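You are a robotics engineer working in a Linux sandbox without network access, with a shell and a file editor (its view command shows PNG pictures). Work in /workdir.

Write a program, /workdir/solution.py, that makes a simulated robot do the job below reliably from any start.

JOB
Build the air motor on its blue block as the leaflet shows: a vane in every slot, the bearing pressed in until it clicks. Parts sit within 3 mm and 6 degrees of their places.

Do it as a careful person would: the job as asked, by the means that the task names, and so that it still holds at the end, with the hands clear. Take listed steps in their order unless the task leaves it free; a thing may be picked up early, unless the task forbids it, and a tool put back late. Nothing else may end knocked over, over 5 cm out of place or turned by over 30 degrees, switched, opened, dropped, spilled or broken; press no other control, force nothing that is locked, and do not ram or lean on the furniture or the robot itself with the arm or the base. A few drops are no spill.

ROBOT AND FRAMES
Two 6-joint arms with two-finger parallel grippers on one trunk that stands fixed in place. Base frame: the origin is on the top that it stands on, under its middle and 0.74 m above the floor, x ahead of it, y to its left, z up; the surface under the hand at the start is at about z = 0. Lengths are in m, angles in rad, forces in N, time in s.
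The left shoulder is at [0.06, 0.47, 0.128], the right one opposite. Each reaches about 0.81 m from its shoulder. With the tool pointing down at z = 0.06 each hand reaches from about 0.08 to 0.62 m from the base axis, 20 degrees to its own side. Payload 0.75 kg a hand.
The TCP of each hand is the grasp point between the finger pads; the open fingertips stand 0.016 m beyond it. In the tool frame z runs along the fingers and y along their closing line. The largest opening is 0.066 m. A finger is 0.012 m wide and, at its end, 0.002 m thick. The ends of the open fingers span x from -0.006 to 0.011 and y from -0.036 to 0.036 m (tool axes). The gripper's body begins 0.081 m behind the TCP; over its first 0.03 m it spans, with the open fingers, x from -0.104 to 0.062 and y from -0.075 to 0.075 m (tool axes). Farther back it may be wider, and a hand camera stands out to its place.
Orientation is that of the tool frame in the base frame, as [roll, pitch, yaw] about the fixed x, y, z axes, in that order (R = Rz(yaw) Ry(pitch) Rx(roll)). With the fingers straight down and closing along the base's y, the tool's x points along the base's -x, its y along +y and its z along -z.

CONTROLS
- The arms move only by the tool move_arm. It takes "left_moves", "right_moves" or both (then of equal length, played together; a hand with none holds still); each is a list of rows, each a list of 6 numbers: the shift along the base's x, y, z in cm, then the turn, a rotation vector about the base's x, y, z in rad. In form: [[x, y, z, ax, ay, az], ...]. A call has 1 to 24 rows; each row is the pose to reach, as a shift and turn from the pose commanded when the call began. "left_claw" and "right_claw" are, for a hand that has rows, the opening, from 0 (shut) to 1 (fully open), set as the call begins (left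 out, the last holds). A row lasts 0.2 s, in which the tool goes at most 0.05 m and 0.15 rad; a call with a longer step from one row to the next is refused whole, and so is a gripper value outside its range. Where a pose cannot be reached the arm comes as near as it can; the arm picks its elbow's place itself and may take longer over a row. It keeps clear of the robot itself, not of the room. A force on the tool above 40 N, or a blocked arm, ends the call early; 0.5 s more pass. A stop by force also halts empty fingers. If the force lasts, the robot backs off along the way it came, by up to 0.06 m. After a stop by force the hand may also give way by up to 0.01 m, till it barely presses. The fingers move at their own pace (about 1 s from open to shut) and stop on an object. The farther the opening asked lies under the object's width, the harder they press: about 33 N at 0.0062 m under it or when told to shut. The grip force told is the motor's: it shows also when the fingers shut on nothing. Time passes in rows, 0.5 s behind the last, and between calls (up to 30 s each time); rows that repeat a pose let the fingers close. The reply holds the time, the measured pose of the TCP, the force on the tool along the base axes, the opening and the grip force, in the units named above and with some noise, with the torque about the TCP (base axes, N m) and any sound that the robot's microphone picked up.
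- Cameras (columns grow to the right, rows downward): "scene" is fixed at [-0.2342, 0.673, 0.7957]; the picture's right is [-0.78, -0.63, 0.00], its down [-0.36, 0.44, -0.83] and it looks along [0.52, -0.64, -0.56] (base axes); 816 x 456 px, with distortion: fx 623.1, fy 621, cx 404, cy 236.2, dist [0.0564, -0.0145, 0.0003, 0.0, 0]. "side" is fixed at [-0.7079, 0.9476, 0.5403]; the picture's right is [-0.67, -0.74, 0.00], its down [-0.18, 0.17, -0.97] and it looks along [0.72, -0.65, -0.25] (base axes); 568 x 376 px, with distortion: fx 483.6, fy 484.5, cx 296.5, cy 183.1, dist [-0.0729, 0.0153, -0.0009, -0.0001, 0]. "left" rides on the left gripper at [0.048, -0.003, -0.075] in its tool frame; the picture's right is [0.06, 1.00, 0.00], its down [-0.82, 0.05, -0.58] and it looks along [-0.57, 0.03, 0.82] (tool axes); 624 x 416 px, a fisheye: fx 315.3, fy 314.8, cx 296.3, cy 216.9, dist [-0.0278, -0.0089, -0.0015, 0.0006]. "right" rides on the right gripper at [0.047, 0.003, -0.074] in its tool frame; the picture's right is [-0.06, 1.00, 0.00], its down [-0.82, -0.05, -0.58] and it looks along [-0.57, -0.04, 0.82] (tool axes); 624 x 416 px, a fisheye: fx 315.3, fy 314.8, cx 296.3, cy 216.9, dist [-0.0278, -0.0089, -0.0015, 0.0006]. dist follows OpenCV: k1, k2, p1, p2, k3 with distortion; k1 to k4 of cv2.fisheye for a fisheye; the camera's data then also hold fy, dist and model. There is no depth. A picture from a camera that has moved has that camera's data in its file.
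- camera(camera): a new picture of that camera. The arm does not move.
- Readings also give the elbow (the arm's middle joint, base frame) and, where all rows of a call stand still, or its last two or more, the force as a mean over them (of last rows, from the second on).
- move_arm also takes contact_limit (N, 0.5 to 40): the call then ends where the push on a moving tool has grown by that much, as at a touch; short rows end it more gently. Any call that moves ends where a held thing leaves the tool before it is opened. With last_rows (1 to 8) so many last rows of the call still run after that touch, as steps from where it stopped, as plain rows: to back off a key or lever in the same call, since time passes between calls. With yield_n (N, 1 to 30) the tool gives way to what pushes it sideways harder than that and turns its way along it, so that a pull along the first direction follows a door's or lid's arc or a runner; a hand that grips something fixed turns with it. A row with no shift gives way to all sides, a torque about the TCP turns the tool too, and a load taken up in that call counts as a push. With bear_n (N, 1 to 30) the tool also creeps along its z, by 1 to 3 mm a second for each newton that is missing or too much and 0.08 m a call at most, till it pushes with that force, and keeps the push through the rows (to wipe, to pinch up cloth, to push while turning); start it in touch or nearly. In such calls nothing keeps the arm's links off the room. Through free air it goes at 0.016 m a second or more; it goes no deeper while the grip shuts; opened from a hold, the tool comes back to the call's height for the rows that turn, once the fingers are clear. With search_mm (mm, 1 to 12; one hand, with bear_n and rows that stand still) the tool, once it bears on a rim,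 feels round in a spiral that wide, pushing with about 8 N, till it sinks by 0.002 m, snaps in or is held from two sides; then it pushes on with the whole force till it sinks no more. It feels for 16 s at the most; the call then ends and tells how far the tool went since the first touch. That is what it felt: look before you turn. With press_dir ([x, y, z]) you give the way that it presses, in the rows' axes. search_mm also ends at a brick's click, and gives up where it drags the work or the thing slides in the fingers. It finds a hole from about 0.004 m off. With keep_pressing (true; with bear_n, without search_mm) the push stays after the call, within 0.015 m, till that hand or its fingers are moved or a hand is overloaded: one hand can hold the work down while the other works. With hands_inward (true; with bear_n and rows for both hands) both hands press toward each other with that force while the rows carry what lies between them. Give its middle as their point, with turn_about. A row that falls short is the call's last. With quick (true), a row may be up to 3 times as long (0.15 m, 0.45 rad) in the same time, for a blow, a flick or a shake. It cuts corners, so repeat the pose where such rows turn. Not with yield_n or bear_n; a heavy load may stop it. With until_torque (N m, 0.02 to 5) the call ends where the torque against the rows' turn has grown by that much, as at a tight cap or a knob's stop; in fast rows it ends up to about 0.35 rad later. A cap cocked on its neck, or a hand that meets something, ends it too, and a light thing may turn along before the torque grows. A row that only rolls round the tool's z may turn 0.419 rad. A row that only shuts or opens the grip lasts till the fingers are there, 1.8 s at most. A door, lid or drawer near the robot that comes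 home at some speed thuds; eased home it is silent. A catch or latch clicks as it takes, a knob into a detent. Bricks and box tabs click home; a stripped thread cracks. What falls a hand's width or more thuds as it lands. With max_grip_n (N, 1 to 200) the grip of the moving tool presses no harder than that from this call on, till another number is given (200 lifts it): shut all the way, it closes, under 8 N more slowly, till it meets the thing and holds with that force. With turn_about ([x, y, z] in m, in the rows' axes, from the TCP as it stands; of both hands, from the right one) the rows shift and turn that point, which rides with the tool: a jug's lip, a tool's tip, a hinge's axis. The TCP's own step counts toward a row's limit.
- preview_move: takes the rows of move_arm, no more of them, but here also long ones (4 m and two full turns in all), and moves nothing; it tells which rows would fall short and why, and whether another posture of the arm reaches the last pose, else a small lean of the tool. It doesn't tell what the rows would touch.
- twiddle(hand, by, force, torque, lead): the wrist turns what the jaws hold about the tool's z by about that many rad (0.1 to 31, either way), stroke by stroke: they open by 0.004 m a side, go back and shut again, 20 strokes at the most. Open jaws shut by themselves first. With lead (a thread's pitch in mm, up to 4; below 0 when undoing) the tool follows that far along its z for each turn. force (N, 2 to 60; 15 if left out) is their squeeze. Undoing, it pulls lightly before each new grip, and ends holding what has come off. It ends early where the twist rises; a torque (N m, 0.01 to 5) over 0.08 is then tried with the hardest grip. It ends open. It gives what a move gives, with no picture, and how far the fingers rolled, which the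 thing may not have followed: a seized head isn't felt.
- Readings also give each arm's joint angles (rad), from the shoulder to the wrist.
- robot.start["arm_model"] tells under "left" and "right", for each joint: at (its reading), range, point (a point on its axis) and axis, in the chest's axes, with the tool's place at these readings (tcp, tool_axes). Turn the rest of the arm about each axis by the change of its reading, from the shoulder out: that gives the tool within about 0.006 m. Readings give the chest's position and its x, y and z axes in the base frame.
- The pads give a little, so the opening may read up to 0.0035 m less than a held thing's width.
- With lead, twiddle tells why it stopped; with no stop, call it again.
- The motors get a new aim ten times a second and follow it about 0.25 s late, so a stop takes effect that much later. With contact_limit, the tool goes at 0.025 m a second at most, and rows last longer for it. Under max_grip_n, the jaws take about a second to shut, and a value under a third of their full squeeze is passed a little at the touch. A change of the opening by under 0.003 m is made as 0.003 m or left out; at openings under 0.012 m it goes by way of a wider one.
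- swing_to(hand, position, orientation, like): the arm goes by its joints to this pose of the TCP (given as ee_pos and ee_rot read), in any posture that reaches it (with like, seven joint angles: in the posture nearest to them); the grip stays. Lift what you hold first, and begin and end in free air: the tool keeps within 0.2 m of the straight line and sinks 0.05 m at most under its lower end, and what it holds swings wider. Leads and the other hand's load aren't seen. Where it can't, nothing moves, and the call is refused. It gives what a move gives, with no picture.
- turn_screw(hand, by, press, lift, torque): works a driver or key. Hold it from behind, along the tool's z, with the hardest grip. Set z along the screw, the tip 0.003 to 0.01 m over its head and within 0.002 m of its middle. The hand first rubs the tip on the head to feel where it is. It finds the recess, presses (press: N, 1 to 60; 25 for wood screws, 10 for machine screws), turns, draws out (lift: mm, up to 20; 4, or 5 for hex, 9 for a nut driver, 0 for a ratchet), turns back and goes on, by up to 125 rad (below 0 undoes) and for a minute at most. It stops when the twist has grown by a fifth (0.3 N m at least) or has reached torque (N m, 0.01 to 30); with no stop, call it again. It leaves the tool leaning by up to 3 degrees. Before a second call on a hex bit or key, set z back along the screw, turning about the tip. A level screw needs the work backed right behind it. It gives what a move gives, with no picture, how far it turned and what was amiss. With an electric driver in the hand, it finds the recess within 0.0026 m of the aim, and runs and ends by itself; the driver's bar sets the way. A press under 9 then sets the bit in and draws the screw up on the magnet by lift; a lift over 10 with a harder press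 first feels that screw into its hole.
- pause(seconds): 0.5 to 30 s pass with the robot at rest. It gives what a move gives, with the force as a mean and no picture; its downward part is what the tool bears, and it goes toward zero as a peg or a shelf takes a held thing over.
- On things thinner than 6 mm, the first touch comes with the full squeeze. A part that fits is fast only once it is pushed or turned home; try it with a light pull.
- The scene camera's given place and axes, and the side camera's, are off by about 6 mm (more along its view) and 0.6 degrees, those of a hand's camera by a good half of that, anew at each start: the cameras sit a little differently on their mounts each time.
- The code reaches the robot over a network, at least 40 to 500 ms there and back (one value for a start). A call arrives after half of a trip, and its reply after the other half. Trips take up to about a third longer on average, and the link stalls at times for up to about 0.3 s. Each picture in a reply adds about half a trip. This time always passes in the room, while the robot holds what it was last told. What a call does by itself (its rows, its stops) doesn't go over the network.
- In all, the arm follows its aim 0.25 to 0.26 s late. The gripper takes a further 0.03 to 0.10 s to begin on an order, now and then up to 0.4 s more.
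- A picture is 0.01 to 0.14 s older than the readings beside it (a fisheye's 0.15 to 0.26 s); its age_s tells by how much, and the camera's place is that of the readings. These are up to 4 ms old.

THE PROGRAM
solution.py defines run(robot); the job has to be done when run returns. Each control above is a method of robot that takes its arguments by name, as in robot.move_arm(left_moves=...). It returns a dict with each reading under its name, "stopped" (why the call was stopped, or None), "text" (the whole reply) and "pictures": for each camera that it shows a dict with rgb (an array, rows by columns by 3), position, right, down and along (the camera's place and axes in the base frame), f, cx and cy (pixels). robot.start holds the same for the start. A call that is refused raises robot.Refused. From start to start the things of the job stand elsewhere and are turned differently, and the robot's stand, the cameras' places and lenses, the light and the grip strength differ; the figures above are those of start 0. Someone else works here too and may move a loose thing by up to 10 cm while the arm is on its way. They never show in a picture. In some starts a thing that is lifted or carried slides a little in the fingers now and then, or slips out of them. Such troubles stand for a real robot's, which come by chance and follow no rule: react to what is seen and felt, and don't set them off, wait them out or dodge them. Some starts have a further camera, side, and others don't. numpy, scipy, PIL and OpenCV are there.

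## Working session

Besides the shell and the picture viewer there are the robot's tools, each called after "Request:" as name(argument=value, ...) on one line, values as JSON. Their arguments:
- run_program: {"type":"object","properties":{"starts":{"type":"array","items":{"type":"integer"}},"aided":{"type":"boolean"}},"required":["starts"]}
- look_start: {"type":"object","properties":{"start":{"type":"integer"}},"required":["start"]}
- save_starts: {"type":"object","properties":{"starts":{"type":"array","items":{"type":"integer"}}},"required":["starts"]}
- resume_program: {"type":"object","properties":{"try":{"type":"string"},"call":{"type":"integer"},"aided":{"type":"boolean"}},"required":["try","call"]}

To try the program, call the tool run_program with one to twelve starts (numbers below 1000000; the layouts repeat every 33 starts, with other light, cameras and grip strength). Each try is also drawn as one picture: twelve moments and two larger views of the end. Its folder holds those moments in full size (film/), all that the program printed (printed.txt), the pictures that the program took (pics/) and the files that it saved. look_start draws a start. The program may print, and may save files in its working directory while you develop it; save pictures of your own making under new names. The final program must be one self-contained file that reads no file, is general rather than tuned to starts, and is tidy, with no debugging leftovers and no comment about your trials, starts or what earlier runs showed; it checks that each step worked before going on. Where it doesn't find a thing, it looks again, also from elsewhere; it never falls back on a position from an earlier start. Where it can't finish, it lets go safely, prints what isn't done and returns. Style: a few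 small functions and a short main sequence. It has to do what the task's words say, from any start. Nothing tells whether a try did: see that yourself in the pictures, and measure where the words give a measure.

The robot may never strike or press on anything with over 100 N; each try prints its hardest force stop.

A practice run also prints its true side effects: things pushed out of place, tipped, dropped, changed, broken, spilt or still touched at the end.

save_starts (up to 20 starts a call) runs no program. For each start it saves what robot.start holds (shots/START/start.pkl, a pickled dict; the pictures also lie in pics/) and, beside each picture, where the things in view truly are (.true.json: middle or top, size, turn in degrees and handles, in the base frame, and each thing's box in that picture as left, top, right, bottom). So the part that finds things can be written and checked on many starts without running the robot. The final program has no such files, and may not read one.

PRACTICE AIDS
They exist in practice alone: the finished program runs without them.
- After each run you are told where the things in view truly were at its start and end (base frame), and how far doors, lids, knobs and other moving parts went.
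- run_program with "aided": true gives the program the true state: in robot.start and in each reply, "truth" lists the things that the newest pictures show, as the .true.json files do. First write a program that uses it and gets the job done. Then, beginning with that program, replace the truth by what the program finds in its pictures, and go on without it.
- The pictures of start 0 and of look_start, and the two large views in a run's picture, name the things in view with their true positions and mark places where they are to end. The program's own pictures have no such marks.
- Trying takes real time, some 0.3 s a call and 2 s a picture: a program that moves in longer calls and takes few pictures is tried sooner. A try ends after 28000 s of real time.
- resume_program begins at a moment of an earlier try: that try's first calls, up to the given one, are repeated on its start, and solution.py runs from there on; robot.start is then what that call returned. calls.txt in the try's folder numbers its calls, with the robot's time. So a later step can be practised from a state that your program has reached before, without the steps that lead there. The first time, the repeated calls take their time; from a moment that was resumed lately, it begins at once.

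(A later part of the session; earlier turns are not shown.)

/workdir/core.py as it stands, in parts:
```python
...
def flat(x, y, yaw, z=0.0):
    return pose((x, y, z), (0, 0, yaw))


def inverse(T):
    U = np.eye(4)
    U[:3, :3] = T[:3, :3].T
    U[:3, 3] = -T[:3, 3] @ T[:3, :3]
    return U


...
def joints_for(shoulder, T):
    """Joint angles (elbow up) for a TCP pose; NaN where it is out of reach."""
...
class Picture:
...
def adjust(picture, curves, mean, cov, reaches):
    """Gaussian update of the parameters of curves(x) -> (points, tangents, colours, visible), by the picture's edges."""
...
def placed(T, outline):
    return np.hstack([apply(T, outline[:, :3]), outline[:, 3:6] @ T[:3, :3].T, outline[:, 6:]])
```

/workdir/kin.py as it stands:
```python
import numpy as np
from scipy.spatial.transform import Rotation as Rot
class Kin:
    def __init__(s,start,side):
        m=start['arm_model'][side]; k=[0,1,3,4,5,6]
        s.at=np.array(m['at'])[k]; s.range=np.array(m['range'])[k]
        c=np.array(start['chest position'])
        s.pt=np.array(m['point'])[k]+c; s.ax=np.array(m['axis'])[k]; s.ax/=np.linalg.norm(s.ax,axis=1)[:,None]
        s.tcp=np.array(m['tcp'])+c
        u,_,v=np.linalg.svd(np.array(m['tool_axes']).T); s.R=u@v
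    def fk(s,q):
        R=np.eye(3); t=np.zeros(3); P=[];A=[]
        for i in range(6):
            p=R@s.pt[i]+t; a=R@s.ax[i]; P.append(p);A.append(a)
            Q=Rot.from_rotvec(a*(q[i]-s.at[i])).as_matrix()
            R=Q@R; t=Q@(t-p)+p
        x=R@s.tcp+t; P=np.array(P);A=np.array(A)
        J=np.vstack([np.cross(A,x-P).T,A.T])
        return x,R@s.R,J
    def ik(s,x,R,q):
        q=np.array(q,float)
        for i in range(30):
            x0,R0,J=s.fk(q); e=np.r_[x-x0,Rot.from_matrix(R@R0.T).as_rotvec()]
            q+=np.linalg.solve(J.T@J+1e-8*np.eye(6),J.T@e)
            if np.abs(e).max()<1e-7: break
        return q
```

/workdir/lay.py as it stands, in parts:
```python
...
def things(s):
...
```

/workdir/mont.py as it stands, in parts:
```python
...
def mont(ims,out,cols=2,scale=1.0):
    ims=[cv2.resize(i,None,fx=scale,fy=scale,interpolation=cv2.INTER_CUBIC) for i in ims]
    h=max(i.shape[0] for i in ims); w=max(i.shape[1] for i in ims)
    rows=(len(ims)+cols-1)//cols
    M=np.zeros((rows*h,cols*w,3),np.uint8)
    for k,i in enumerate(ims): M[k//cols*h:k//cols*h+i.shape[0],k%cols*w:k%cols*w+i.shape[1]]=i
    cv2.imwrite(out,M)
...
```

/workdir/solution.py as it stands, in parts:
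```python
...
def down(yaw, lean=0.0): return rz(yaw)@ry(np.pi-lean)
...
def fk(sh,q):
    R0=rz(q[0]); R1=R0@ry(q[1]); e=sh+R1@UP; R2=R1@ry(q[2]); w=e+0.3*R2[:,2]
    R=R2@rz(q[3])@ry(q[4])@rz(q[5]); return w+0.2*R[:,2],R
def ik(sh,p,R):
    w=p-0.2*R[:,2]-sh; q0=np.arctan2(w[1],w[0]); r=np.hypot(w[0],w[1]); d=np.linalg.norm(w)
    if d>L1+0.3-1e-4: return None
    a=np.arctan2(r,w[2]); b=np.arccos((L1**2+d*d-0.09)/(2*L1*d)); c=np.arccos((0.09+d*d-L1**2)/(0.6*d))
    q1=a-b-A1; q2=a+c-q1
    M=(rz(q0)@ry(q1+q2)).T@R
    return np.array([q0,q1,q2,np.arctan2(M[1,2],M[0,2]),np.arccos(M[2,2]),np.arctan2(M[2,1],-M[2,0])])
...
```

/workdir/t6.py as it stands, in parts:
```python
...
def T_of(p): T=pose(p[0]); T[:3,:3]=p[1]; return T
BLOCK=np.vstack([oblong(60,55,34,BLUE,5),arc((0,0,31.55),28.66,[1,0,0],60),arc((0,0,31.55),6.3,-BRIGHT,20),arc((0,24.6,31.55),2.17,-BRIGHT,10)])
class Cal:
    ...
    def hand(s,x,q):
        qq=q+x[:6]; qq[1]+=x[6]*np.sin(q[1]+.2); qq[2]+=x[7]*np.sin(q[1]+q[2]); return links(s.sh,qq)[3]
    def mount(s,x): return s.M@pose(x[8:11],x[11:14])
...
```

```bash
cd /workdir; cat t6.py; echo -------; cat t7.py; echo -------; cat t8.py; echo ------; cat dbg.py; echo -----; cat base.py; echo ----; cat solution.py | tail -60; cat lay.py mont.py plot.py
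```

```text
from dbg import *
from lay import things
def T_of(p): T=pose(p[0]); T[:3,:3]=p[1]; return T
BLOCK=np.vstack([oblong(60,55,34,BLUE,5),arc((0,0,31.55),28.66,[1,0,0],60),arc((0,0,31.55),6.3,-BRIGHT,20),arc((0,24.6,31.55),2.17,-BRIGHT,10)])
class Cal:
    def __init__(s,side,l0,b):
        s.sh=np.array([.06,.47 if side=='left' else -.47,.128]); s.M=inverse(T_of(l0['pose']))@Picture(l0['pic']).eye
        s.x=np.r_[np.zeros(14),b['centre'][:2],np.radians(b['yaw'])]
        s.P=np.diag(np.r_[.02,.004,.015,.03,.03,.06,.002,.008,.003,.003,.006,.006,.006,.006,.0005,.0005,.005]**2)
    def hand(s,x,q):
        qq=q+x[:6]; qq[1]+=x[6]*np.sin(q[1]+.2); qq[2]+=x[7]*np.sin(q[1]+q[2]); return links(s.sh,qq)[3]
    def mount(s,x): return s.M@pose(x[8:11],x[11:14])
    def see(s,l,reaches):
        pic=Picture(l['pic']); q=joints_for(s.sh,T_of(l['pose']))
        def curves(x,full):
            o=placed(inverse(s.hand(x,q+x[17:])@s.mount(x))@flat(*x[14:17]),BLOCK); return o[:,:3],o[:,3:6],o[:,6:],True
        x,P,seen,good=adjust(pic,curves,np.r_[s.x,np.zeros(6)],block_diag(s.P,np.eye(6)*1e-6),reaches)
        if good.sum()>110: s.x,s.P=x[:17],P[:17,:17]
        return good.sum(),x[17:]
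if __name__=='__main__':
  out={}
  for run,s,side in (('006',0,'right'),('006',5,'right'),('006',5,'left'),('006',26,'right'),('006',26,'left'),('008',5,'right')):
    L=[l for l in pickle.load(open(f'runs/{run}_start{s}/log.pkl','rb')) if l['side']==side and l['tag']=='block']
    C=Cal(side,L[0],things(s)['motor bench block'][0]); G=[];N=[]
    for k,l in enumerate(L):
        g,n=C.see(l,(30,20,12,8,4,2.5,2.5) if k<5 else (6,4,2.5,2.5)); G.append(int(g)); N.append(n)
        if k in (3,5,len(L)-1): print(s,side,k,C.x[:14]*1e3,'sd',np.sqrt(np.diag(C.P))[8:11]*1e3)
    print(G,np.std(N,0)*1e3); out[run,s,side]=C
  pickle.dump({k:(c.x,c.P,c.M) for k,c in out.items()},open('cal.pkl','wb'))
-------
from t6 import *
L=pickle.load(open('runs/008_start5/log.pkl','rb')); th=things(5)
C=Cal('right',L[0],th['motor bench block'][0]); C.x,C.P,M=pickle.load(open('cal.pkl','rb'))['006',5,'right']; C.M=M
def cyl(g,eye): return np.vstack([arc((0,0,g[0]),g[1],ANY,60),arc((g[2],g[3],g[0]),g[4],ANY,50),arc((g[5],g[6],g[0]),g[7],-BRIGHT,12)])
def rotor(g,eye):
    z,r,hw,r0,zt,rs,rt=g
    one=np.vstack([line((r0+1,hw,z),(r-1,hw,z),BRIGHT,5),line((r-1,-hw,z),(r0+1,-hw,z),BRIGHT,5),line((r0,-1,z),(r0,1,z),BRIGHT,2),arc((0,0,z),r,[0,0,1],8,.2,np.pi/3-.2)])
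    return np.vstack([placed(flat(0,0,k*np.pi/3),one) for k in range(6)]+[arc((0,0,zt),rt,ANY,20),flanks(eye,rs,z+3,zt-3,ANY,8)])
def plate(g,eye):
    z,r,rs,zs,rh,px,py,pr=g
    return np.vstack([arc((0,0,z),r,[0,0,1],60),arc((0,0,z),rs,BRIGHT*-1,40),arc((0,0,zs),rh,-BRIGHT,20),arc((px,py,z),pr,-BRIGHT,12)])
def bearing(g,eye):
    z,r,r1,r2,ri=g; RED=np.array([1,-.5,-.5])
    return np.vstack([arc((0,0,z),r,ANY,40),arc((0,0,z),r1,RED,40),arc((0,0,z),r2,-RED,30),arc((0,0,z),ri,-BRIGHT,20)])
def pinh(g,eye):
    hx,hy,z,px,r,rx,rr,pr=g; WOOD=np.array([1,0,-1])
    return np.vstack([oblong(hx,hy,z,WOOD,5),arc((px,0,z),r,-BRIGHT,12),arc((rx,0,z),rr,-BRIGHT,16),placed(pose((px*MM,0,0)),flanks(eye-[px*MM,0,0],pr,25,70,[0,0,-1],12))])
def vaneh(g,eye):
    hx,hy,z,pitch,sw,sl,vz,vw,vl=g; WOOD=np.array([1,0,-1])
    return np.vstack([oblong(hx,hy,z,WOOD,5)]+[placed(pose(((k-2.5)*pitch*MM,0,0)),np.vstack([oblong(sw,sl,z,-BRIGHT,1.9)[[0,1,2,3,4,5,6,7]],oblong(vw,vl,vz,ANY,1.4)])) for k in range(6)])
ims=[]
for tag,name,fn,g0,gs,dy in (('motor cylinder',0,cyl,[45,29,0,-2.7,22.7,0,24.7,2.2],[.3,.3,.01,.3,.3,.01,1,.5],0),('motor rotor',0,rotor,[56,20,2.1,8.5,83,6,4.8],[3,.3,.5,1,.5,.3,.5],0),('front end plate',0,plate,[12,29,14,4,6.4,0,24.6,2.3],[.3,.3,.5,1,.5,.01,1,.5],0),('ball bearing',0,bearing,[8,14,12,8,6.2],[.3,.3,1,1,.5],0),('dowel pin','rotor holder',pinh,[65,32,19,38,3,-25,6.5,2],[.3,.3,.5,1,.5,8,1,.3],0),('rotor vane','vane holder',vaneh,[112,23,18,36,2.2,6.2,50,1.5,5.5],[.3,.3,.3,.2,.4,.4,.4,.3,.3],0)):
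    t=th[name or tag][0]; x0=np.r_[t['centre'][:2],np.radians(t['yaw']),g0]; P0=np.diag(np.r_[.001,.001,.02,gs]**2)
    x=x0.copy()
    for rep in range(3):
        P=P0*(1 if rep==0 else .3)
        for l in [l for l in L if l['tag']==tag]:
            pic=Picture(l['pic']); q=joints_for(C.sh,T_of(l['pose']))
            def curves(y,full):
                T=inverse(C.hand(C.x,q+y[-6:])@C.mount(C.x))@flat(*y[:3]); o=placed(T,fn(y[3:-6],inverse(T)[:3,3])); return o[:,:3],o[:,3:6],o[:,6:],True
            y,Q,seen,good=adjust(pic,curves,np.r_[x,np.zeros(6)],block_diag(P,np.eye(6)*1e-6),(10,6,4,2.5,2.5) if rep==0 else (3,2.5,2))
            x,P=y[:-6],Q[:-6,:-6]
            if rep==2:
                uv=pic.pixels(curves(y,0)[0]); ims.append(draw(pic,[uv[good],uv[~good]],2,(200,0,400,220)))
    print(tag,(x[:3]-x0[:3])*1e3,x[3:],'sd',np.sqrt(np.diag(P))[3:])
mont(ims[:1]+ims[2:],'v/a.png',5,.9)
-------
from t6 import *
from scipy.optimize import brentq
CAL=pickle.load(open('cal.pkl','rb'))
views=[]
for l in pickle.load(open('runs/007_start0/log.pkl','rb')):
    if l['tag']=='claw' and l['width']>.015: views.append((l,CAL['006',0,'right']))
for s,side in ((0,'right'),(5,'right'),(5,'left'),(26,'right'),(26,'left')):
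    L=[l for l in pickle.load(open(f'runs/006_start{s}/log.pkl','rb')) if l['side']==side]
    views+=[(L[k],CAL['006',s,side]) for k in (0,3)]
def fingers(g,w):
    A,B,C,D=g.reshape(4,3); o=[]
    for sg in (1,-1):
        f=lambda p:np.array([p[0],sg*(p[1]+w*500),p[2]])
        o+=[line(f(B),f(A),sg*BRIGHT,6),line(f(C),f(B),sg*BRIGHT,16),line(f(A),f(D),sg*BRIGHT,16)]
    return np.vstack(o)
def back(pic,M,uv,y):
    from scipy.optimize import fsolve
    r=fsolve(lambda v:pic.pixels(apply(inverse(M),[v[0],y,v[1]]))-uv,[0,0]); return np.array([r[0],y,r[1]])*1e3
l,(x,P,M)=views[5]; pic=Picture(l['pic']); M=M@pose(x[8:11],x[11:14])
for uv,y in (((386,162),.033),((383,190),.033),((420,300),.035),((470,195),.050),((195,172),-.033),((201,195),-.033)): print(uv,back(pic,M,np.array(uv,float),y))
g=np.r_[back(pic,M,np.array([386,162.]),.033),back(pic,M,np.array([383,190.]),.033),back(pic,M,np.array([420,300.]),.035),back(pic,M,np.array([470,195.]),.05)]; g[1::3]-=33
for rep in range(3):
    G=np.diag(np.array([2,1,2,2,1,2,2,2,2,3,3,3.])**2)*(1 if rep==0 else .3); ims=[]
    for l,(x,P,M) in views:
        pic=Picture(l['pic'])
        def curves(y,full):
            o=placed(inverse(M@pose(y[12:15],y[15:18])),fingers(y[:12],l['width']+y[18])); return o[:,:3],o[:,3:6],o[:,6:],True
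        y,Q,seen,good=adjust(pic,curves,np.r_[g,x[8:14],0],block_diag(G,P[8:14,8:14],[[.0003**2]]),(12,8,4,2.5,2.5))
        g,G=y[:12],Q[:12,:12]
        if rep==2: print(good.sum(),(y[12:18]-x[8:14])*1e3,y[18]*1e3); uv=pic.pixels(curves(y,0)[0]); ims.append(draw(pic,[uv[good],uv[~good]],2,(100,130,500,330)))
    print(g.reshape(4,3))
mont([ims[i] for i in (0,4,5,9,11,13)],'v/a.png',2,1)
------
from core import *
from mont import mont
np.set_printoptions(precision=2,suppress=True,linewidth=170)
def draw(pic,uvs,scale=3,crop=None):
    im=cv2.resize(pic.rgb[...,::-1].astype(np.uint8),None,fx=scale,fy=scale,interpolation=cv2.INTER_CUBIC)
    for k,uv in enumerate(uvs):
        for u in uv:
            if np.all(np.abs(u)<5000): cv2.circle(im,tuple(int(x) for x in np.round((u+.5)*scale-.5)),1,[(0,255,0),(0,0,255),(0,255,255),(255,0,255)][k%4],-1)
    if crop is not None: im=im[crop[1]*scale:crop[3]*scale,crop[0]*scale:crop[2]*scale]
    return im
-----
import numpy as np, cv2, pickle, time
from scipy.spatial.transform import Rotation as Rot
def rx(a): c,s=np.cos(a),np.sin(a); return np.array([[1,0,0],[0,c,-s],[0,s,c]])
def ry(a): c,s=np.cos(a),np.sin(a); return np.array([[c,0,s],[0,1,0],[-s,0,c]])
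def rz(a): c,s=np.cos(a),np.sin(a); return np.array([[c,-s,0],[s,c,0],[0,0,1]])
def down(yaw, lean=0.0): return rz(yaw)@ry(np.pi-lean)
UP=np.array([0.06,0,0.3]); L1=np.linalg.norm(UP); A1=np.arctan2(0.06,0.3)
def fk(sh,q):
    R0=rz(q[0]); R1=R0@ry(q[1]); e=sh+R1@UP; R2=R1@ry(q[2]); w=e+0.3*R2[:,2]
    R=R2@rz(q[3])@ry(q[4])@rz(q[5]); return w+0.2*R[:,2],R
def ik(sh,p,R):
    w=p-0.2*R[:,2]-sh; q0=np.arctan2(w[1],w[0]); r=np.hypot(w[0],w[1]); d=np.linalg.norm(w)
    if d>L1+0.3-1e-4: return None
    a=np.arctan2(r,w[2]); b=np.arccos((L1**2+d*d-0.09)/(2*L1*d)); c=np.arccos((0.09+d*d-L1**2)/(0.6*d))
    q1=a-b-A1; q2=a+c-q1
    M=(rz(q0)@ry(q1+q2)).T@R
    return np.array([q0,q1,q2,np.arctan2(M[1,2],M[0,2]),np.arccos(M[2,2]),np.arctan2(M[2,1],-M[2,0])])
class Arm:
    def __init__(s,robot,side):
        s.r=robot; s.side=side; s.last=robot.start; s.sh=np.array([0.06,0.47 if side=='left' else -0.47,0.128])
        s.cmd=s.pose(); s.log=[]
    def pose(s):
        return np.array(s.last[s.side+'_ee_pos']), Rot.from_euler('xyz',s.last[s.side+'_ee_rot']).as_matrix()
    def play(s,poses,claw=None,**kw):
        for i in range(0,len(poses),24):
            P=poses[i:i+24]
            a={s.side+'_moves':[[float(x) for x in np.r_[(p-s.cmd[0])*100,Rot.from_matrix(R@s.cmd[1].T).as_rotvec()]] for p,R in P]}
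            if claw is not None: a[s.side+'_claw']=claw
            s.last=s.r.move_arm(**a,**kw); s.cmd=P[-1]
            if s.last['stopped']: print('STOP',s.last['stopped'])
        return s.last
    def goq(s,q,hold=1,**kw):
        q0=ik(s.sh,*s.cmd); n=1
        while True:
            P=[fk(s.sh,q0+(q-q0)*i/n) for i in range(n+1)]
            if all(np.linalg.norm(a[0]-b[0])<0.04 and Rot.from_matrix(a[1]@b[1].T).magnitude()<0.14 for a,b in zip(P,P[1:])): break
            n+=1
        return s.play(P[1:]+[P[-1]]*hold,**kw)
    def goto(s,p,R,**kw): return s.goq(ik(s.sh,np.array(p,float),R),**kw)
    def look(s,tag=''):
        pic=s.r.camera(camera=s.side)['pictures'][s.side]
        s.log.append(dict(tag=tag,side=s.side,pic=pic,pose=s.pose(),cmd=s.cmd,F=s.last[s.side+'_ft_force'],width=s.last[s.side+'_gripper_width'])); return pic
----
from scipy.spatial.transform import Rotation as Rot
def rx(a): c,s=np.cos(a),np.sin(a); return np.array([[1,0,0],[0,c,-s],[0,s,c]])
def ry(a): c,s=np.cos(a),np.sin(a); return np.array([[c,0,s],[0,1,0],[-s,0,c]])
def rz(a): c,s=np.cos(a),np.sin(a); return np.array([[c,-s,0],[s,c,0],[0,0,1]])
def down(yaw, lean=0.0): return rz(yaw)@ry(np.pi-lean)
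UP=np.array([0.06,0,0.3]); L1=np.linalg.norm(UP); A1=np.arctan2(0.06,0.3)
def fk(sh,q):
    R0=rz(q[0]); R1=R0@ry(q[1]); e=sh+R1@UP; R2=R1@ry(q[2]); w=e+0.3*R2[:,2]
    R=R2@rz(q[3])@ry(q[4])@rz(q[5]); return w+0.2*R[:,2],R
def ik(sh,p,R):
    w=p-0.2*R[:,2]-sh; q0=np.arctan2(w[1],w[0]); r=np.hypot(w[0],w[1]); d=np.linalg.norm(w)
    if d>L1+0.3-1e-4: return None
    a=np.arctan2(r,w[2]); b=np.arccos((L1**2+d*d-0.09)/(2*L1*d)); c=np.arccos((0.09+d*d-L1**2)/(0.6*d))
    q1=a-b-A1; q2=a+c-q1
    M=(rz(q0)@ry(q1+q2)).T@R
    return np.array([q0,q1,q2,np.arctan2(M[1,2],M[0,2]),np.arccos(M[2,2]),np.arctan2(M[2,1],-M[2,0])])
class Arm:
    def __init__(s,robot,side):
        s.r=robot; s.side=side; s.last=robot.start; s.sh=np.array([0.06,0.47 if side=='left' else -0.47,0.128])
        s.cmd=s.pose(); s.log=[]
    def pose(s):
        return np.array(s.last[s.side+'_ee_pos']), Rot.from_euler('xyz',s.last[s.side+'_ee_rot']).as_matrix()
    def play(s,poses,claw=None,**kw):
        for i in range(0,len(poses),24):
            P=poses[i:i+24]
            a={s.side+'_moves':[[float(x) for x in np.r_[(p-s.cmd[0])*100,Rot.from_matrix(R@s.cmd[1].T).as_rotvec()]] for p,R in P]}
            if claw is not None: a[s.side+'_claw']=claw
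            s.last=s.r.move_arm(**a,**kw); s.cmd=P[-1]
            if s.last['stopped']: print('STOP',s.last['stopped'])
        return s.last
    def goq(s,q,hold=1,**kw):
        q0=ik(s.sh,*s.cmd); n=1
        while True:
            P=[fk(s.sh,q0+(q-q0)*i/n) for i in range(n+1)]
            if all(np.linalg.norm(a[0]-b[0])<0.04 and Rot.from_matrix(a[1]@b[1].T).magnitude()<0.14 for a,b in zip(P,P[1:])): break
            n+=1
        return s.play(P[1:]+[P[-1]]*hold,**kw)
    def goto(s,p,R,**kw): return s.goq(ik(s.sh,np.array(p,float),R),**kw)
    def look(s,tag=''):
        pic=s.r.camera(camera=s.side)['pictures'][s.side]
        s.log.append(dict(tag=tag,side=s.side,pic=pic,pose=s.pose(),cmd=s.cmd,F=s.last[s.side+'_ft_force'],width=s.last[s.side+'_gripper_width'])); return pic
def run(robot):
    A=Arm(robot,'right'); c=[0.304,-0.149]
    A.goto([c[0],c[1],0.10],down(np.arctan2(c[1]-A.sh[1],c[0]-A.sh[0])),hold=2)
    q=ik(A.sh,*A.cmd); rng=np.random.default_rng(0)
    H=np.array([.003,.015,.01,.003,.005,.005])
    for k in range(2): A.look('first')
    def go(qs,tag): A.play([fk(A.sh,x) for x in qs]); A.look(tag)
    b=np.array([-.015,-.045,-.04,-.02,.03,0])
    for k in range(8): go([q+b,q+b,q+b*.6,q+b*.3,q],'same')
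    for k in range(20):
        t=q+rng.normal(size=6)*[.002,0,.002,.003,.003,0]; go([t+b,t+b,t+b*.6,t+b*.3,t],'ramp')
    for k in range(20):
        t=q+rng.normal(size=6)*[.002,0,.002,.003,.003,0]; go([t+b,t+b,t,t],'step')
    for k in range(20):
        t=q+rng.normal(size=6)*[.002,0,.002,.003,.003,0]; go([t+H*(-1)**i*a for i,a in enumerate(np.linspace(3.5,0,14))],'ring')
    b=np.array([0,0,-.045,0,.045,0])
    for k in range(20):
        t=q+rng.normal(size=6)*[0,0,.003,0,.003,0]; go([t+b,t+b,t+b*.6,t+b*.3,t],'elbow')
    pickle.dump(A.log,open('log.pkl','wb'))
import json,pickle,glob
def things(s):
    th={}
    seen=set()
    for c in ['scene','right','left','side']:
        try: T=json.load(open(f'shots/{s}/pics/000_{c}.true.json'))['things']
        except Exception as e: continue
        for t in T:
            k=(t['name'],tuple(t['centre']))
            if k in seen: continue
            seen.add(k); th.setdefault(t['name'],[]).append(t)
    return th
if __name__=='__main__':
  for s in range(20,40):
    th=things(s)
    st=pickle.load(open(f'shots/{s}/start.pkl','rb'))
    def f(n):
        if n not in th: return '---'
        t=th[n][0]; return '%s(%d,%d,%d%s)'%(n.split()[-1][:4],t['centre'][0]*100,t['centre'][1]*100,t['yaw'],(' T%d'%t['tilt'] if t['tilt'] else ''))
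    print(s,len(st['pictures']),*[f(n) for n in ['motor bench block','motor cylinder','dowel pin','motor rotor','vane holder','front end plate','ball bearing','air motor leaflet']],len(th.get('rotor vane',[])))
import sys,cv2,numpy as np
def mont(ims,out,cols=2,scale=1.0):
    ims=[cv2.resize(i,None,fx=scale,fy=scale,interpolation=cv2.INTER_CUBIC) for i in ims]
    h=max(i.shape[0] for i in ims); w=max(i.shape[1] for i in ims)
    rows=(len(ims)+cols-1)//cols
    M=np.zeros((rows*h,cols*w,3),np.uint8)
    for k,i in enumerate(ims): M[k//cols*h:k//cols*h+i.shape[0],k%cols*w:k%cols*w+i.shape[1]]=i
    cv2.imwrite(out,M)
if __name__=='__main__':
    out,cols,scale=sys.argv[1],int(sys.argv[2]),float(sys.argv[3])
    ims=[]
    for f in sys.argv[4:]:
        i=cv2.imread(f); cv2.putText(i,f.split('/')[-1][:-4],(5,15),0,0.5,(0,255,255),1); ims.append(i)
    mont(ims,out,cols,scale)
import numpy as np,cv2
COL=[(255,0,0),(0,0,255),(0,150,0),(0,150,255),(200,0,200),(100,100,0)]
def plot(series,w=560,h=340,title='',line=True):
    im=np.full((h,w,3),255,np.uint8)
    X=np.concatenate([np.ravel(s[0]) for s in series]);Y=np.concatenate([np.ravel(s[1]) for s in series])
    x0,x1,y0,y1=X.min(),X.max()+1e-9,Y.min(),Y.max()+1e-9
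    f=lambda x,y:(int(45+(x-x0)/(x1-x0)*(w-55)),int(h-22-(y-y0)/(y1-y0)*(h-42)))
    for t in np.linspace(0,1,5):
        a=f(x0,y0+t*(y1-y0)); cv2.line(im,a,(w,a[1]),(225,225,225)); cv2.putText(im,'%.3g'%(y0+t*(y1-y0)),(0,a[1]+4),0,0.38,(0,0,0))
        a=f(x0+t*(x1-x0),y0); cv2.line(im,a,(a[0],0),(225,225,225)); cv2.putText(im,'%.3g'%(x0+t*(x1-x0)),(a[0]-22,h-5),0,0.38,(0,0,0))
    for k,(x,y) in enumerate(series):
        P=[f(a,b) for a,b in zip(x,y)]
        for i,p in enumerate(P):
            cv2.circle(im,p,2,COL[k%6],-1)
            if i and line: cv2.line(im,P[i-1],p,COL[k%6],1,cv2.LINE_AA)
    cv2.putText(im,title,(50,14),0,0.5,(0,0,0))
    return im
```

```bash
cd /workdir; sed -i 's/np.linspace(3.5,0,14)/np.linspace(2.0,0,14)/' solution.py; python -c "
exec(open('solution.py').read().split('def run')[0])
sh=np.array([.06,-.47,.128]);c=[0.304,-0.149]
q=ik(sh,np.array([c[0],c[1],.1]),down(np.arctan2(c[1]-sh[1],c[0]-sh[0])));H=np.array([.003,.015,.01,.003,.005,.005])
a=fk(sh,q+2*H);b=fk(sh,q-2*H);print(np.linalg.norm(a[0]-b[0]),Rot.from_matrix(a[1]@b[1].T).magnitude())"; ls start0/pics runs runs/*| head -80
```

```text
0.040308994838117417 0.1211440970416573
runs:
003_start0
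004_start0
005_start0
006_start0
006_start26
006_start5
007_start0
008_start5
009_start0

runs/003_start0:
calls.txt
film
film.png
pics
printed.txt
solution.py

runs/004_start0:
calls.txt
film
film.png
pics
printed.txt
solution.py

runs/005_start0:
calls.txt
film
film.png
log.pkl
pics
printed.txt
solution.py

runs/006_start0:
calls.txt
film
film.png
log.pkl
pics
printed.txt
solution.py

runs/006_start26:
calls.txt
film
film.png
log.pkl
pics
printed.txt
solution.py

runs/006_start5:
calls.txt
film
film.png
log.pkl
pics
printed.txt
solution.py

runs/007_start0:
calls.txt
film
film.png
log.pkl
pics
printed.txt
solution.py

runs/008_start5:
calls.txt
film
film.png
log.pkl
pics
printed.txt
solution.py
```

View /workdir/start0/pics/000_scene.png

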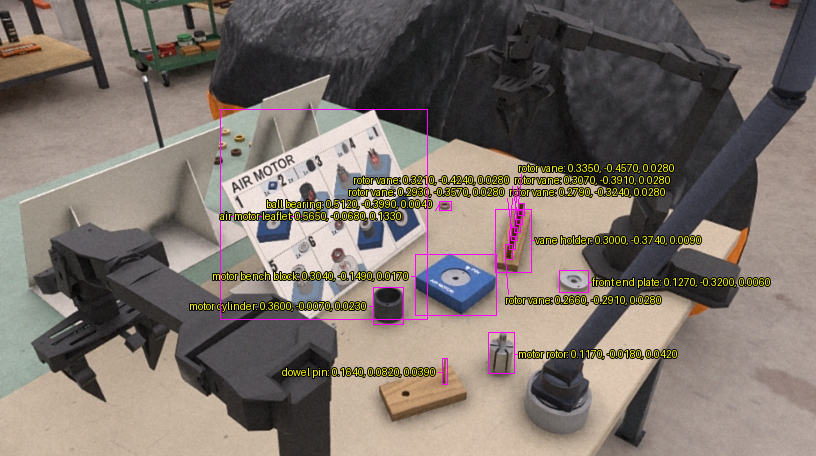

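Request:
run_program(starts=[0])

```text
start 0: the program ran to its end; ended at 180 s after 179 calls; force stops 0; side effects: none; picture: runs/010_start0/film.png
truly, at the start (base frame, m): motor bench block middle [0.304, -0.149, 0.017], turned 176.0 degrees; motor cylinder middle [0.36, -0.007, 0.023], turned 37.0 degrees; dowel pin middle [0.164, 0.082, 0.039], turned -120.0 degrees; motor rotor middle [0.117, -0.018, 0.042], turned -88.0 degrees; rotor vane middle [0.266, -0.291, 0.028], turned 23.0 degrees; rotor vane middle [0.279, -0.324, 0.028], turned 23.0 degrees; rotor vane middle [0.293, -0.357, 0.028], turned 23.0 degrees; rotor vane middle [0.307, -0.391, 0.028], turned 23.0 degrees; rotor vane middle [0.321, -0.424, 0.028], turned 23.0 degrees; rotor vane middle [0.335, -0.457, 0.028], turned 23.0 degrees; front end plate middle [0.127, -0.32, 0.006], turned 47.0 degrees; ball bearing middle [0.512, -0.399, 0.004], turned 157.0 degrees; vane holder middle [0.3, -0.374, 0.009], turned -67.0 degrees; fuse stand middle [0.275, 0.74, 0.007], turned 0.0 degrees; air motor leaflet middle [0.565, -0.068, 0.133], turned -88.0 degrees
truly, at the end (base frame, m): motor bench block middle [0.304, -0.149, 0.017], turned 176.0 degrees; motor cylinder middle [0.36, -0.007, 0.023], turned 37.0 degrees; dowel pin middle [0.164, 0.082, 0.039], turned -120.0 degrees; motor rotor middle [0.117, -0.018, 0.042], turned -88.0 degrees; rotor vane middle [0.266, -0.291, 0.028], turned 23.0 degrees; rotor vane middle [0.279, -0.324, 0.028], turned 23.0 degrees; rotor vane middle [0.293, -0.357, 0.028], turned 23.0 degrees; rotor vane middle [0.307, -0.391, 0.028], turned 23.0 degrees; rotor vane middle [0.321, -0.424, 0.028], turned 23.0 degrees;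 rotor vane middle [0.335, -0.457, 0.028], turned 23.0 degrees; front end plate middle [0.127, -0.32, 0.006], turned 47.0 degrees; ball bearing middle [0.512, -0.399, 0.004], turned 157.0 degrees; vane holder middle [0.3, -0.374, 0.009], turned -67.0 degrees; air motor leaflet middle [0.565, -0.068, 0.133], turned -88.0 degrees; rotor holder middle [0.183, 0.115, 0.01], turned -120.0 degrees; fuse stand middle [0.275, 0.74, 0.007], turned 0.0 degrees
```

```bash
cd /workdir; cat > t9.py <<'E'
from t6 import *
L=pickle.load(open('runs/010_start0/log.pkl','rb'))
C=Cal('right',L[0],things(0)['motor bench block'][0]); C.x,C.P,C.M=pickle.load(open('cal.pkl','rb'))['006',0,'right']
res={}
for l in L:
    pic=Picture(l['pic']); q=joints_for(C.sh,T_of(l['pose'])); qc=joints_for(C.sh,T_of(l['cmd']))
    def curves(y,full):
        o=placed(inverse(C.hand(C.x,q+y)@C.mount(C.x))@flat(*C.x[14:17]),BLOCK); return o[:,:3],o[:,3:6],o[:,6:],True
    y,Q,seen,good=adjust(pic,curves,np.zeros(6),np.eye(6)*4e-6,(8,4,2.5,2.5))
    T=C.hand(C.x,q+y); Tc=C.hand(C.x,qc); Tr=C.hand(C.x,q)
    res.setdefault(l['tag'],[]).append(np.r_[(T[:3,3]-Tc[:3,3])*1e3,(q+y-qc)*1e3,(T[:3,3]-Tr[:3,3])*1e3,good.sum()])
for k,v in res.items():
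    v=np.array(v); print(k); print(' mean',v.mean(0)); print(' sd  ',v.std(0))
    if k in('same','ramp','ring'): print(v[:12,:9])
E
python t9.py
```

```text
first
 mean [ -0.41   0.32   1.28  -2.14  -6.73   5.04   7.35  -7.01   4.97   0.02  -0.06   0.01 167.5 ]
 sd   [0.   0.01 0.03 0.01 0.04 0.04 0.04 0.02 0.01 0.   0.01 0.03 1.5 ]
same
 mean [  0.98  -2.49   4.92  -6.8  -17.53   7.61   2.47  -2.59  -3.83   0.88  -0.6    1.3  167.62]
 sd   [0.57 0.41 0.84 1.16 1.3  2.91 1.23 3.1  1.49 0.3  0.2  0.56 1.22]
[[  1.08  -1.75   5.39  -6.61 -15.99   3.7    4.04  -0.06  -2.21]
 [  1.25  -2.44   5.78  -7.05 -18.18   5.46   2.04  -0.22  -2.18]
 [  1.61  -2.71   4.93  -8.56 -16.31   5.82   2.92  -1.04  -5.35]
 [  0.61  -2.43   3.36  -6.36 -16.34  11.46   3.28  -7.76  -6.36]
 [  1.13  -3.19   5.99  -6.9  -19.75   6.99  -0.18   0.98  -3.25]
 [ -0.36  -2.23   4.13  -4.26 -19.14  12.68   3.55  -7.1   -2.68]
 [  1.25  -2.31   5.36  -6.96 -17.51   6.01   2.27  -1.66  -3.44]
 [  1.29  -2.88   4.4   -7.72 -17.05   8.77   1.85  -3.83  -5.17]]
ramp
 mean [  1.16  -2.38   5.47  -7.07 -17.86   6.12   2.68  -1.26  -3.51   1.03  -0.49   1.84 167.5 ]
 sd   [0.58 0.55 0.56 1.4  1.66 2.82 1.14 2.52 1.56 0.28 0.17 0.43 1.47]
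[[  1.71  -2.86   5.02  -8.84 -18.75   9.01   2.5   -5.31  -5.87]
 [  1.88  -3.21   5.53  -8.66 -17.28   5.13   0.43   1.31  -4.68]
 [  1.02  -2.56   4.5   -6.73 -17.59   9.25   1.9   -5.05  -3.85]
 [  1.62  -2.2    5.02  -8.88 -17.62   7.4    5.2   -5.36  -4.96]
 [  0.52  -3.15   4.88  -7.08 -20.7   12.28   2.96  -5.33  -4.49]
 [  1.78  -2.33   5.41  -7.97 -17.17   5.37   2.06  -2.3   -3.36]
 [  1.24  -2.9    4.99  -8.3  -16.73   6.18   3.36   0.36  -5.84]
 [  0.86  -2.78   5.48  -6.53 -19.53   8.41   1.49  -2.01  -3.12]
 [  1.17  -2.27   5.9   -7.54 -19.24   6.51   4.02  -2.16  -3.53]
 [  0.01  -3.05   5.47  -6.44 -20.55   9.93   4.06  -0.61  -2.54]
 [  1.86  -1.91   5.46  -7.51 -14.91   1.9    2.09   0.88  -4.26]
 [  1.9   -1.93   6.44  -8.52 -18.26   3.21   4.07  -0.85  -3.51]]
step
 mean [  0.05  -2.27   3.96  -5.41 -14.72   6.96   4.2   -0.02  -4.05   0.5   -0.3    0.46 167.6 ]
 sd   [0.99 0.98 0.9  3.51 2.48 3.93 2.29 3.68 3.41 0.17 0.17 0.28 1.77]
ring
 mean [ -2.29  -2.81  -6.18  -3.72   5.66  13.84   8.9   -4.5   -3.69   0.19  -0.14  -0.1  163.75]
 sd   [0.67 0.56 0.8  1.48 1.72 2.5  1.34 2.07 2.2  0.1  0.1  0.1  2.05]
[[-3.48 -3.18 -5.48 -1.95  1.44 17.51  9.04 -4.51 -0.6 ]
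 [-1.82 -3.86 -5.39 -6.5   3.2  14.56  9.43 -2.47 -5.93]
 [-2.49 -2.77 -5.68 -3.84  4.75 13.38 10.2  -3.22 -4.13]
 [-2.1  -3.39 -5.72 -5.02  5.22 12.78  9.04 -0.98 -4.77]
 [-1.75 -2.74 -5.66 -4.94  4.65 13.39  9.45 -5.5  -5.08]
 [-1.29 -3.06 -5.5  -5.49  5.21 12.03  7.71 -3.56 -3.44]
 [-3.14 -3.34 -7.08 -3.87  6.58 15.76 11.2  -2.9  -5.77]
 [-2.65 -2.98 -7.3  -3.2   7.78 14.7   8.82 -4.23 -5.14]
 [-3.07 -2.6  -6.87 -2.38  7.31 13.9   9.98 -3.29 -4.53]
 [-1.39 -2.89 -6.53 -6.    6.94 13.21  9.67 -6.13 -6.75]
 [-3.2  -3.64 -7.86 -2.04  5.45 20.25  6.48 -8.53  0.83]
 [-2.86 -1.8  -7.   -1.7   8.13 13.23 10.21 -6.25 -0.79]]
elbow
 mean [ -0.92  -1.2   -3.27  -3.08   5.96   2.98   6.82   1.91  -4.42   0.25  -0.04   0.75 163.95]
 sd   [0.28 0.34 0.65 0.75 0.58 2.62 1.   3.35 1.09 0.17 0.19 0.27 2.25]
```

```bash
cd /workdir
ls v runs/003_start0/pics runs/004_start0/pics | head -60
```

```text
runs/003_start0/pics:
000_left.json
000_left.png
000_right.json
000_right.png
000_scene.json
000_scene.png
000_side.json
000_side.png
002_right.json
002_right.png

runs/004_start0/pics:
000_left.json
000_left.png
000_right.json
000_right.png
000_scene.json
000_scene.png
000_side.json
000_side.png
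002_right.json
002_right.png
004_right.json
004_right.png
007_right.json
007_right.png
009_right.json
009_right.png
014_right.json
014_right.png
019_right.json
019_right.png
024_right.json
024_right.png
029_right.json
029_right.png
034_right.json
034_right.png
039_right.json
039_right.png
044_right.json
044_right.png

v:
a.png
b.png
m0.png
m1.png
m2.png
```

```bash
cd /workdir; python mont.py v/a.png 3 0.6 runs/003_start0/pics/002_right.png runs/004_start0/pics/00[2479]_right.png runs/004_start0/pics/014_right.png
```

```text
(no output)
```

View /workdir/v/a.png

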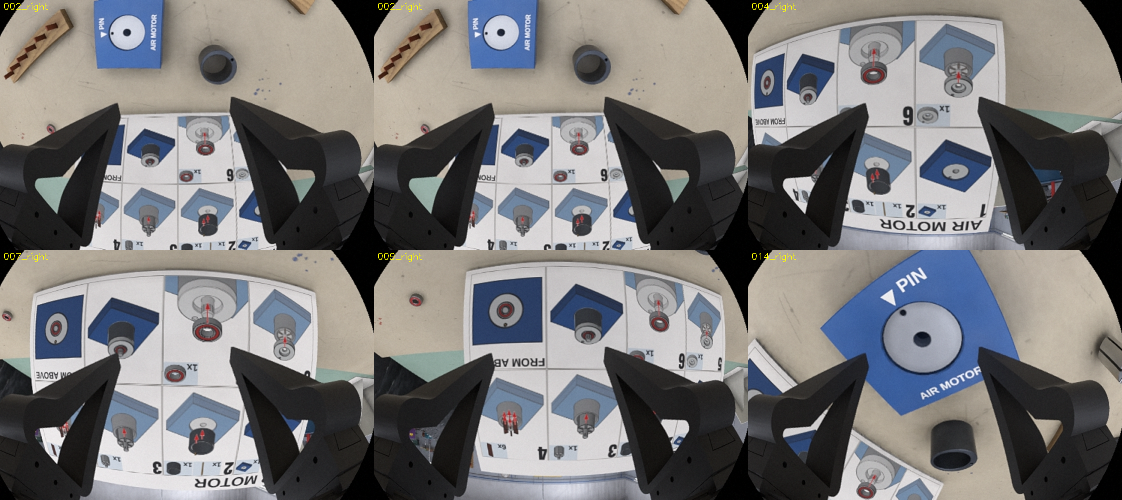

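```bash
cd /workdir; python - <<'E'
import cv2
from mont import mont
a=cv2.imread('runs/004_start0/pics/007_right.png'); b=cv2.imread('runs/004_start0/pics/009_right.png'); c=cv2.imread('runs/004_start0/pics/004_right.png')
f=lambda im,x,y,w=130,h=150:cv2.rotate(im[y:y+h,x:x+w],cv2.ROTATE_180)
mont([f(a,265,215),f(b,270,205),f(b,180,205),f(c,290,35)],'v/a.png',4,2.4)
E
```

```text
(no output)
```

View /workdir/v/a.png

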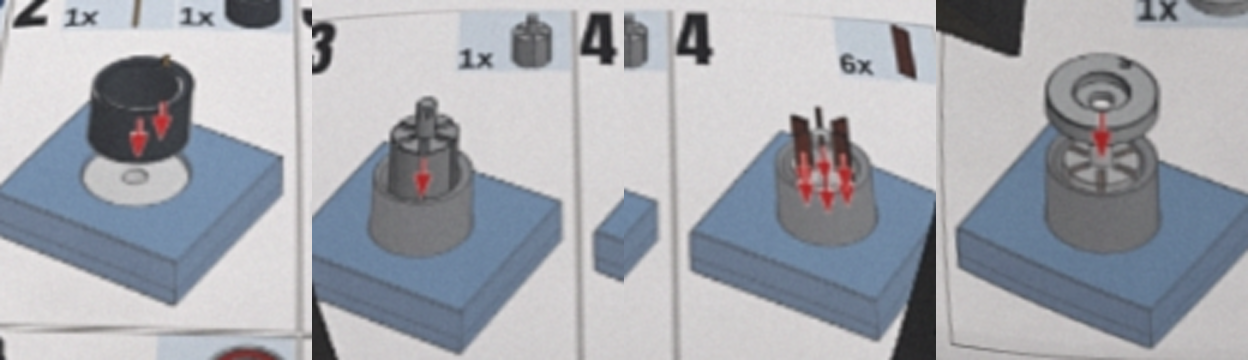

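```bash
cd /workdir
python - <<'E'
import pickle,cv2,numpy as np
from mont import mont
L=pickle.load(open('runs/008_start5/log.pkl','rb'))
print([l['tag'] for l in L])
seen={};ims=[]
for l in L:
    if l['tag']=='block': continue
    seen[l['tag']]=seen.get(l['tag'],0)+1
    if seen[l['tag']] in (1,2): ims.append(np.asarray(l['pic']['rgb'])[:260,150:450,::-1].astype(np.uint8))
mont(ims,'v/a.png',4,1.1)
E
```

```text
['block', 'block', 'block', 'block', 'block', 'block', 'motor cylinder', 'motor cylinder', 'motor cylinder', 'motor rotor', 'motor rotor', 'motor rotor', 'motor rotor', 'dowel pin', 'dowel pin', 'front end plate', 'front end plate', 'front end plate', 'rotor vane', 'rotor vane', 'rotor vane', 'rotor vane', 'ball bearing', 'ball bearing', 'ball bearing']
```

View /workdir/v/a.png

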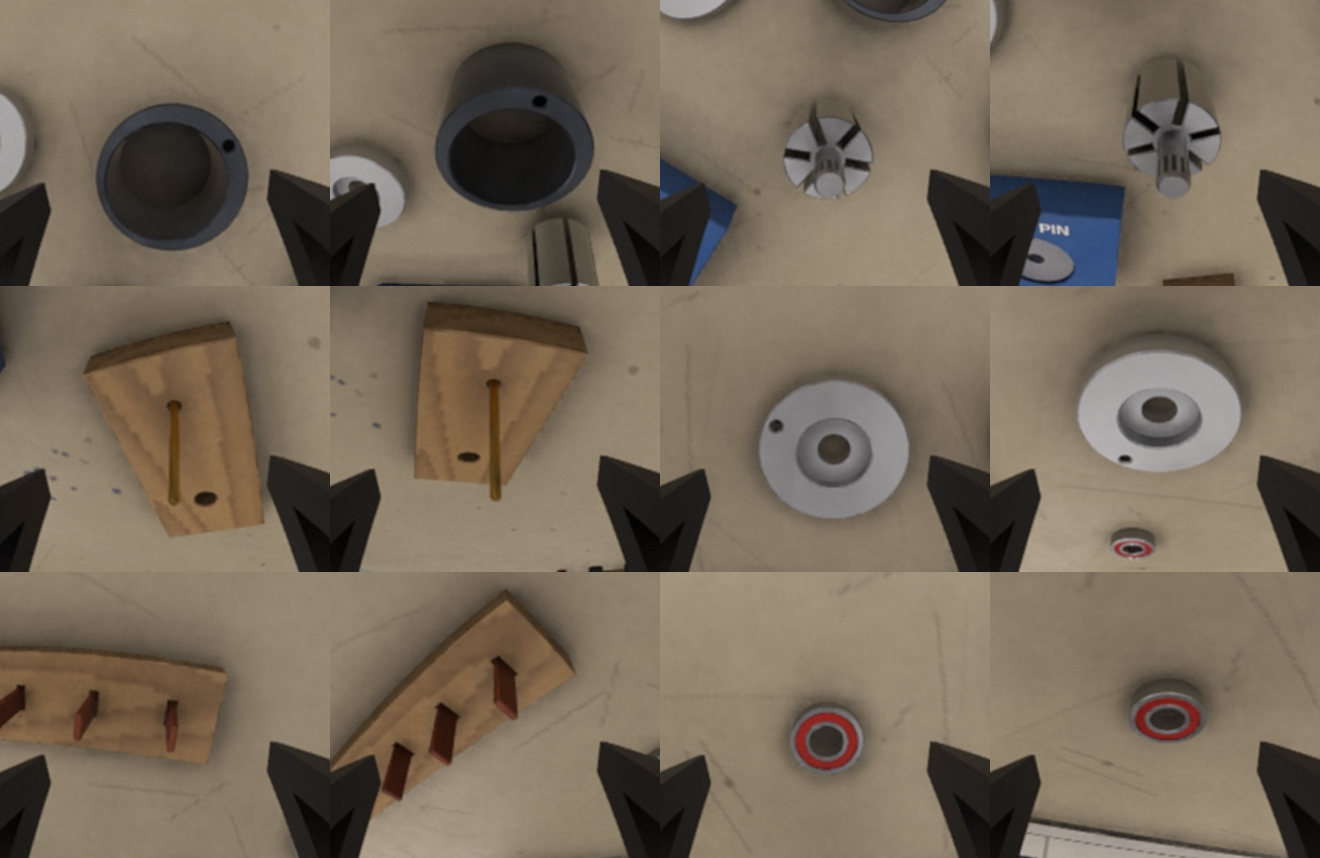

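```bash
cd /workdir; df -h . | tail -1; mkdir -p old src; mv t[1-9].py vis.py kin.py fits.pkl old/; cp core.py dbg.py base.py old/; python - <<'E'
import pickle
s=pickle.load(open('shots/0/start.pkl','rb'))
print([k for k in s]); print(s['arm_model']['right'])
E
```

```text
/dev/vda        252G  2.1G   80G   3% /
['stopped', 'text', 'time_s', 'left_ee_pos', 'left_ee_rot', 'left_ft_force', 'left_moment', 'left_gripper_width', 'left_grip_force', 'left_joint angles', 'left_elbow', 'right_ee_pos', 'right_ee_rot', 'right_ft_force', 'right_moment', 'right_gripper_width', 'right_grip_force', 'right_joint angles', 'right_elbow', 'chest position', 'chest axes', 'pictures', 'arm_model']
{'at': [0.62779, -0.22602, 0.0, 1.53519, -0.00052, 1.84464, 0.6257], 'range': [[-3.05433, 3.05433], [-1.81514, 1.22173], [0.0, 0.0], [0.03491, 3.10669], [-3.05433, 3.05433], [-1.8326, 2.19911], [-3.05433, 3.05433]], 'point': [[0.06, -0.47, -0.048], [0.06, -0.47, 0.0], [0.06, -0.47, 0.0], [0.0526, -0.4754, 0.3058], [0.2089, -0.3619, 0.3575], [0.2871, -0.3052, 0.3834], [0.2861, -0.306, 0.2786]], 'axis': [[0.0, 0.0, 1.0], [-0.5874, 0.8093, 0.0], [0.0, 0.0, 0.0], [-0.5874, 0.8093, 0.0], [0.7817, 0.5674, 0.2587], [-0.5873, 0.8094, -0.0005], [-0.0095, -0.0076, -0.9999]], 'slides': [False, False, False, False, False, False, False], 'tcp': [0.2853, -0.3067, 0.1836], 'tool_axes': [[-1.0, -0.0011, 0.0087], [-0.0012, 1.0, -0.0076], [-0.0087, -0.0076, -0.9999]]}
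```

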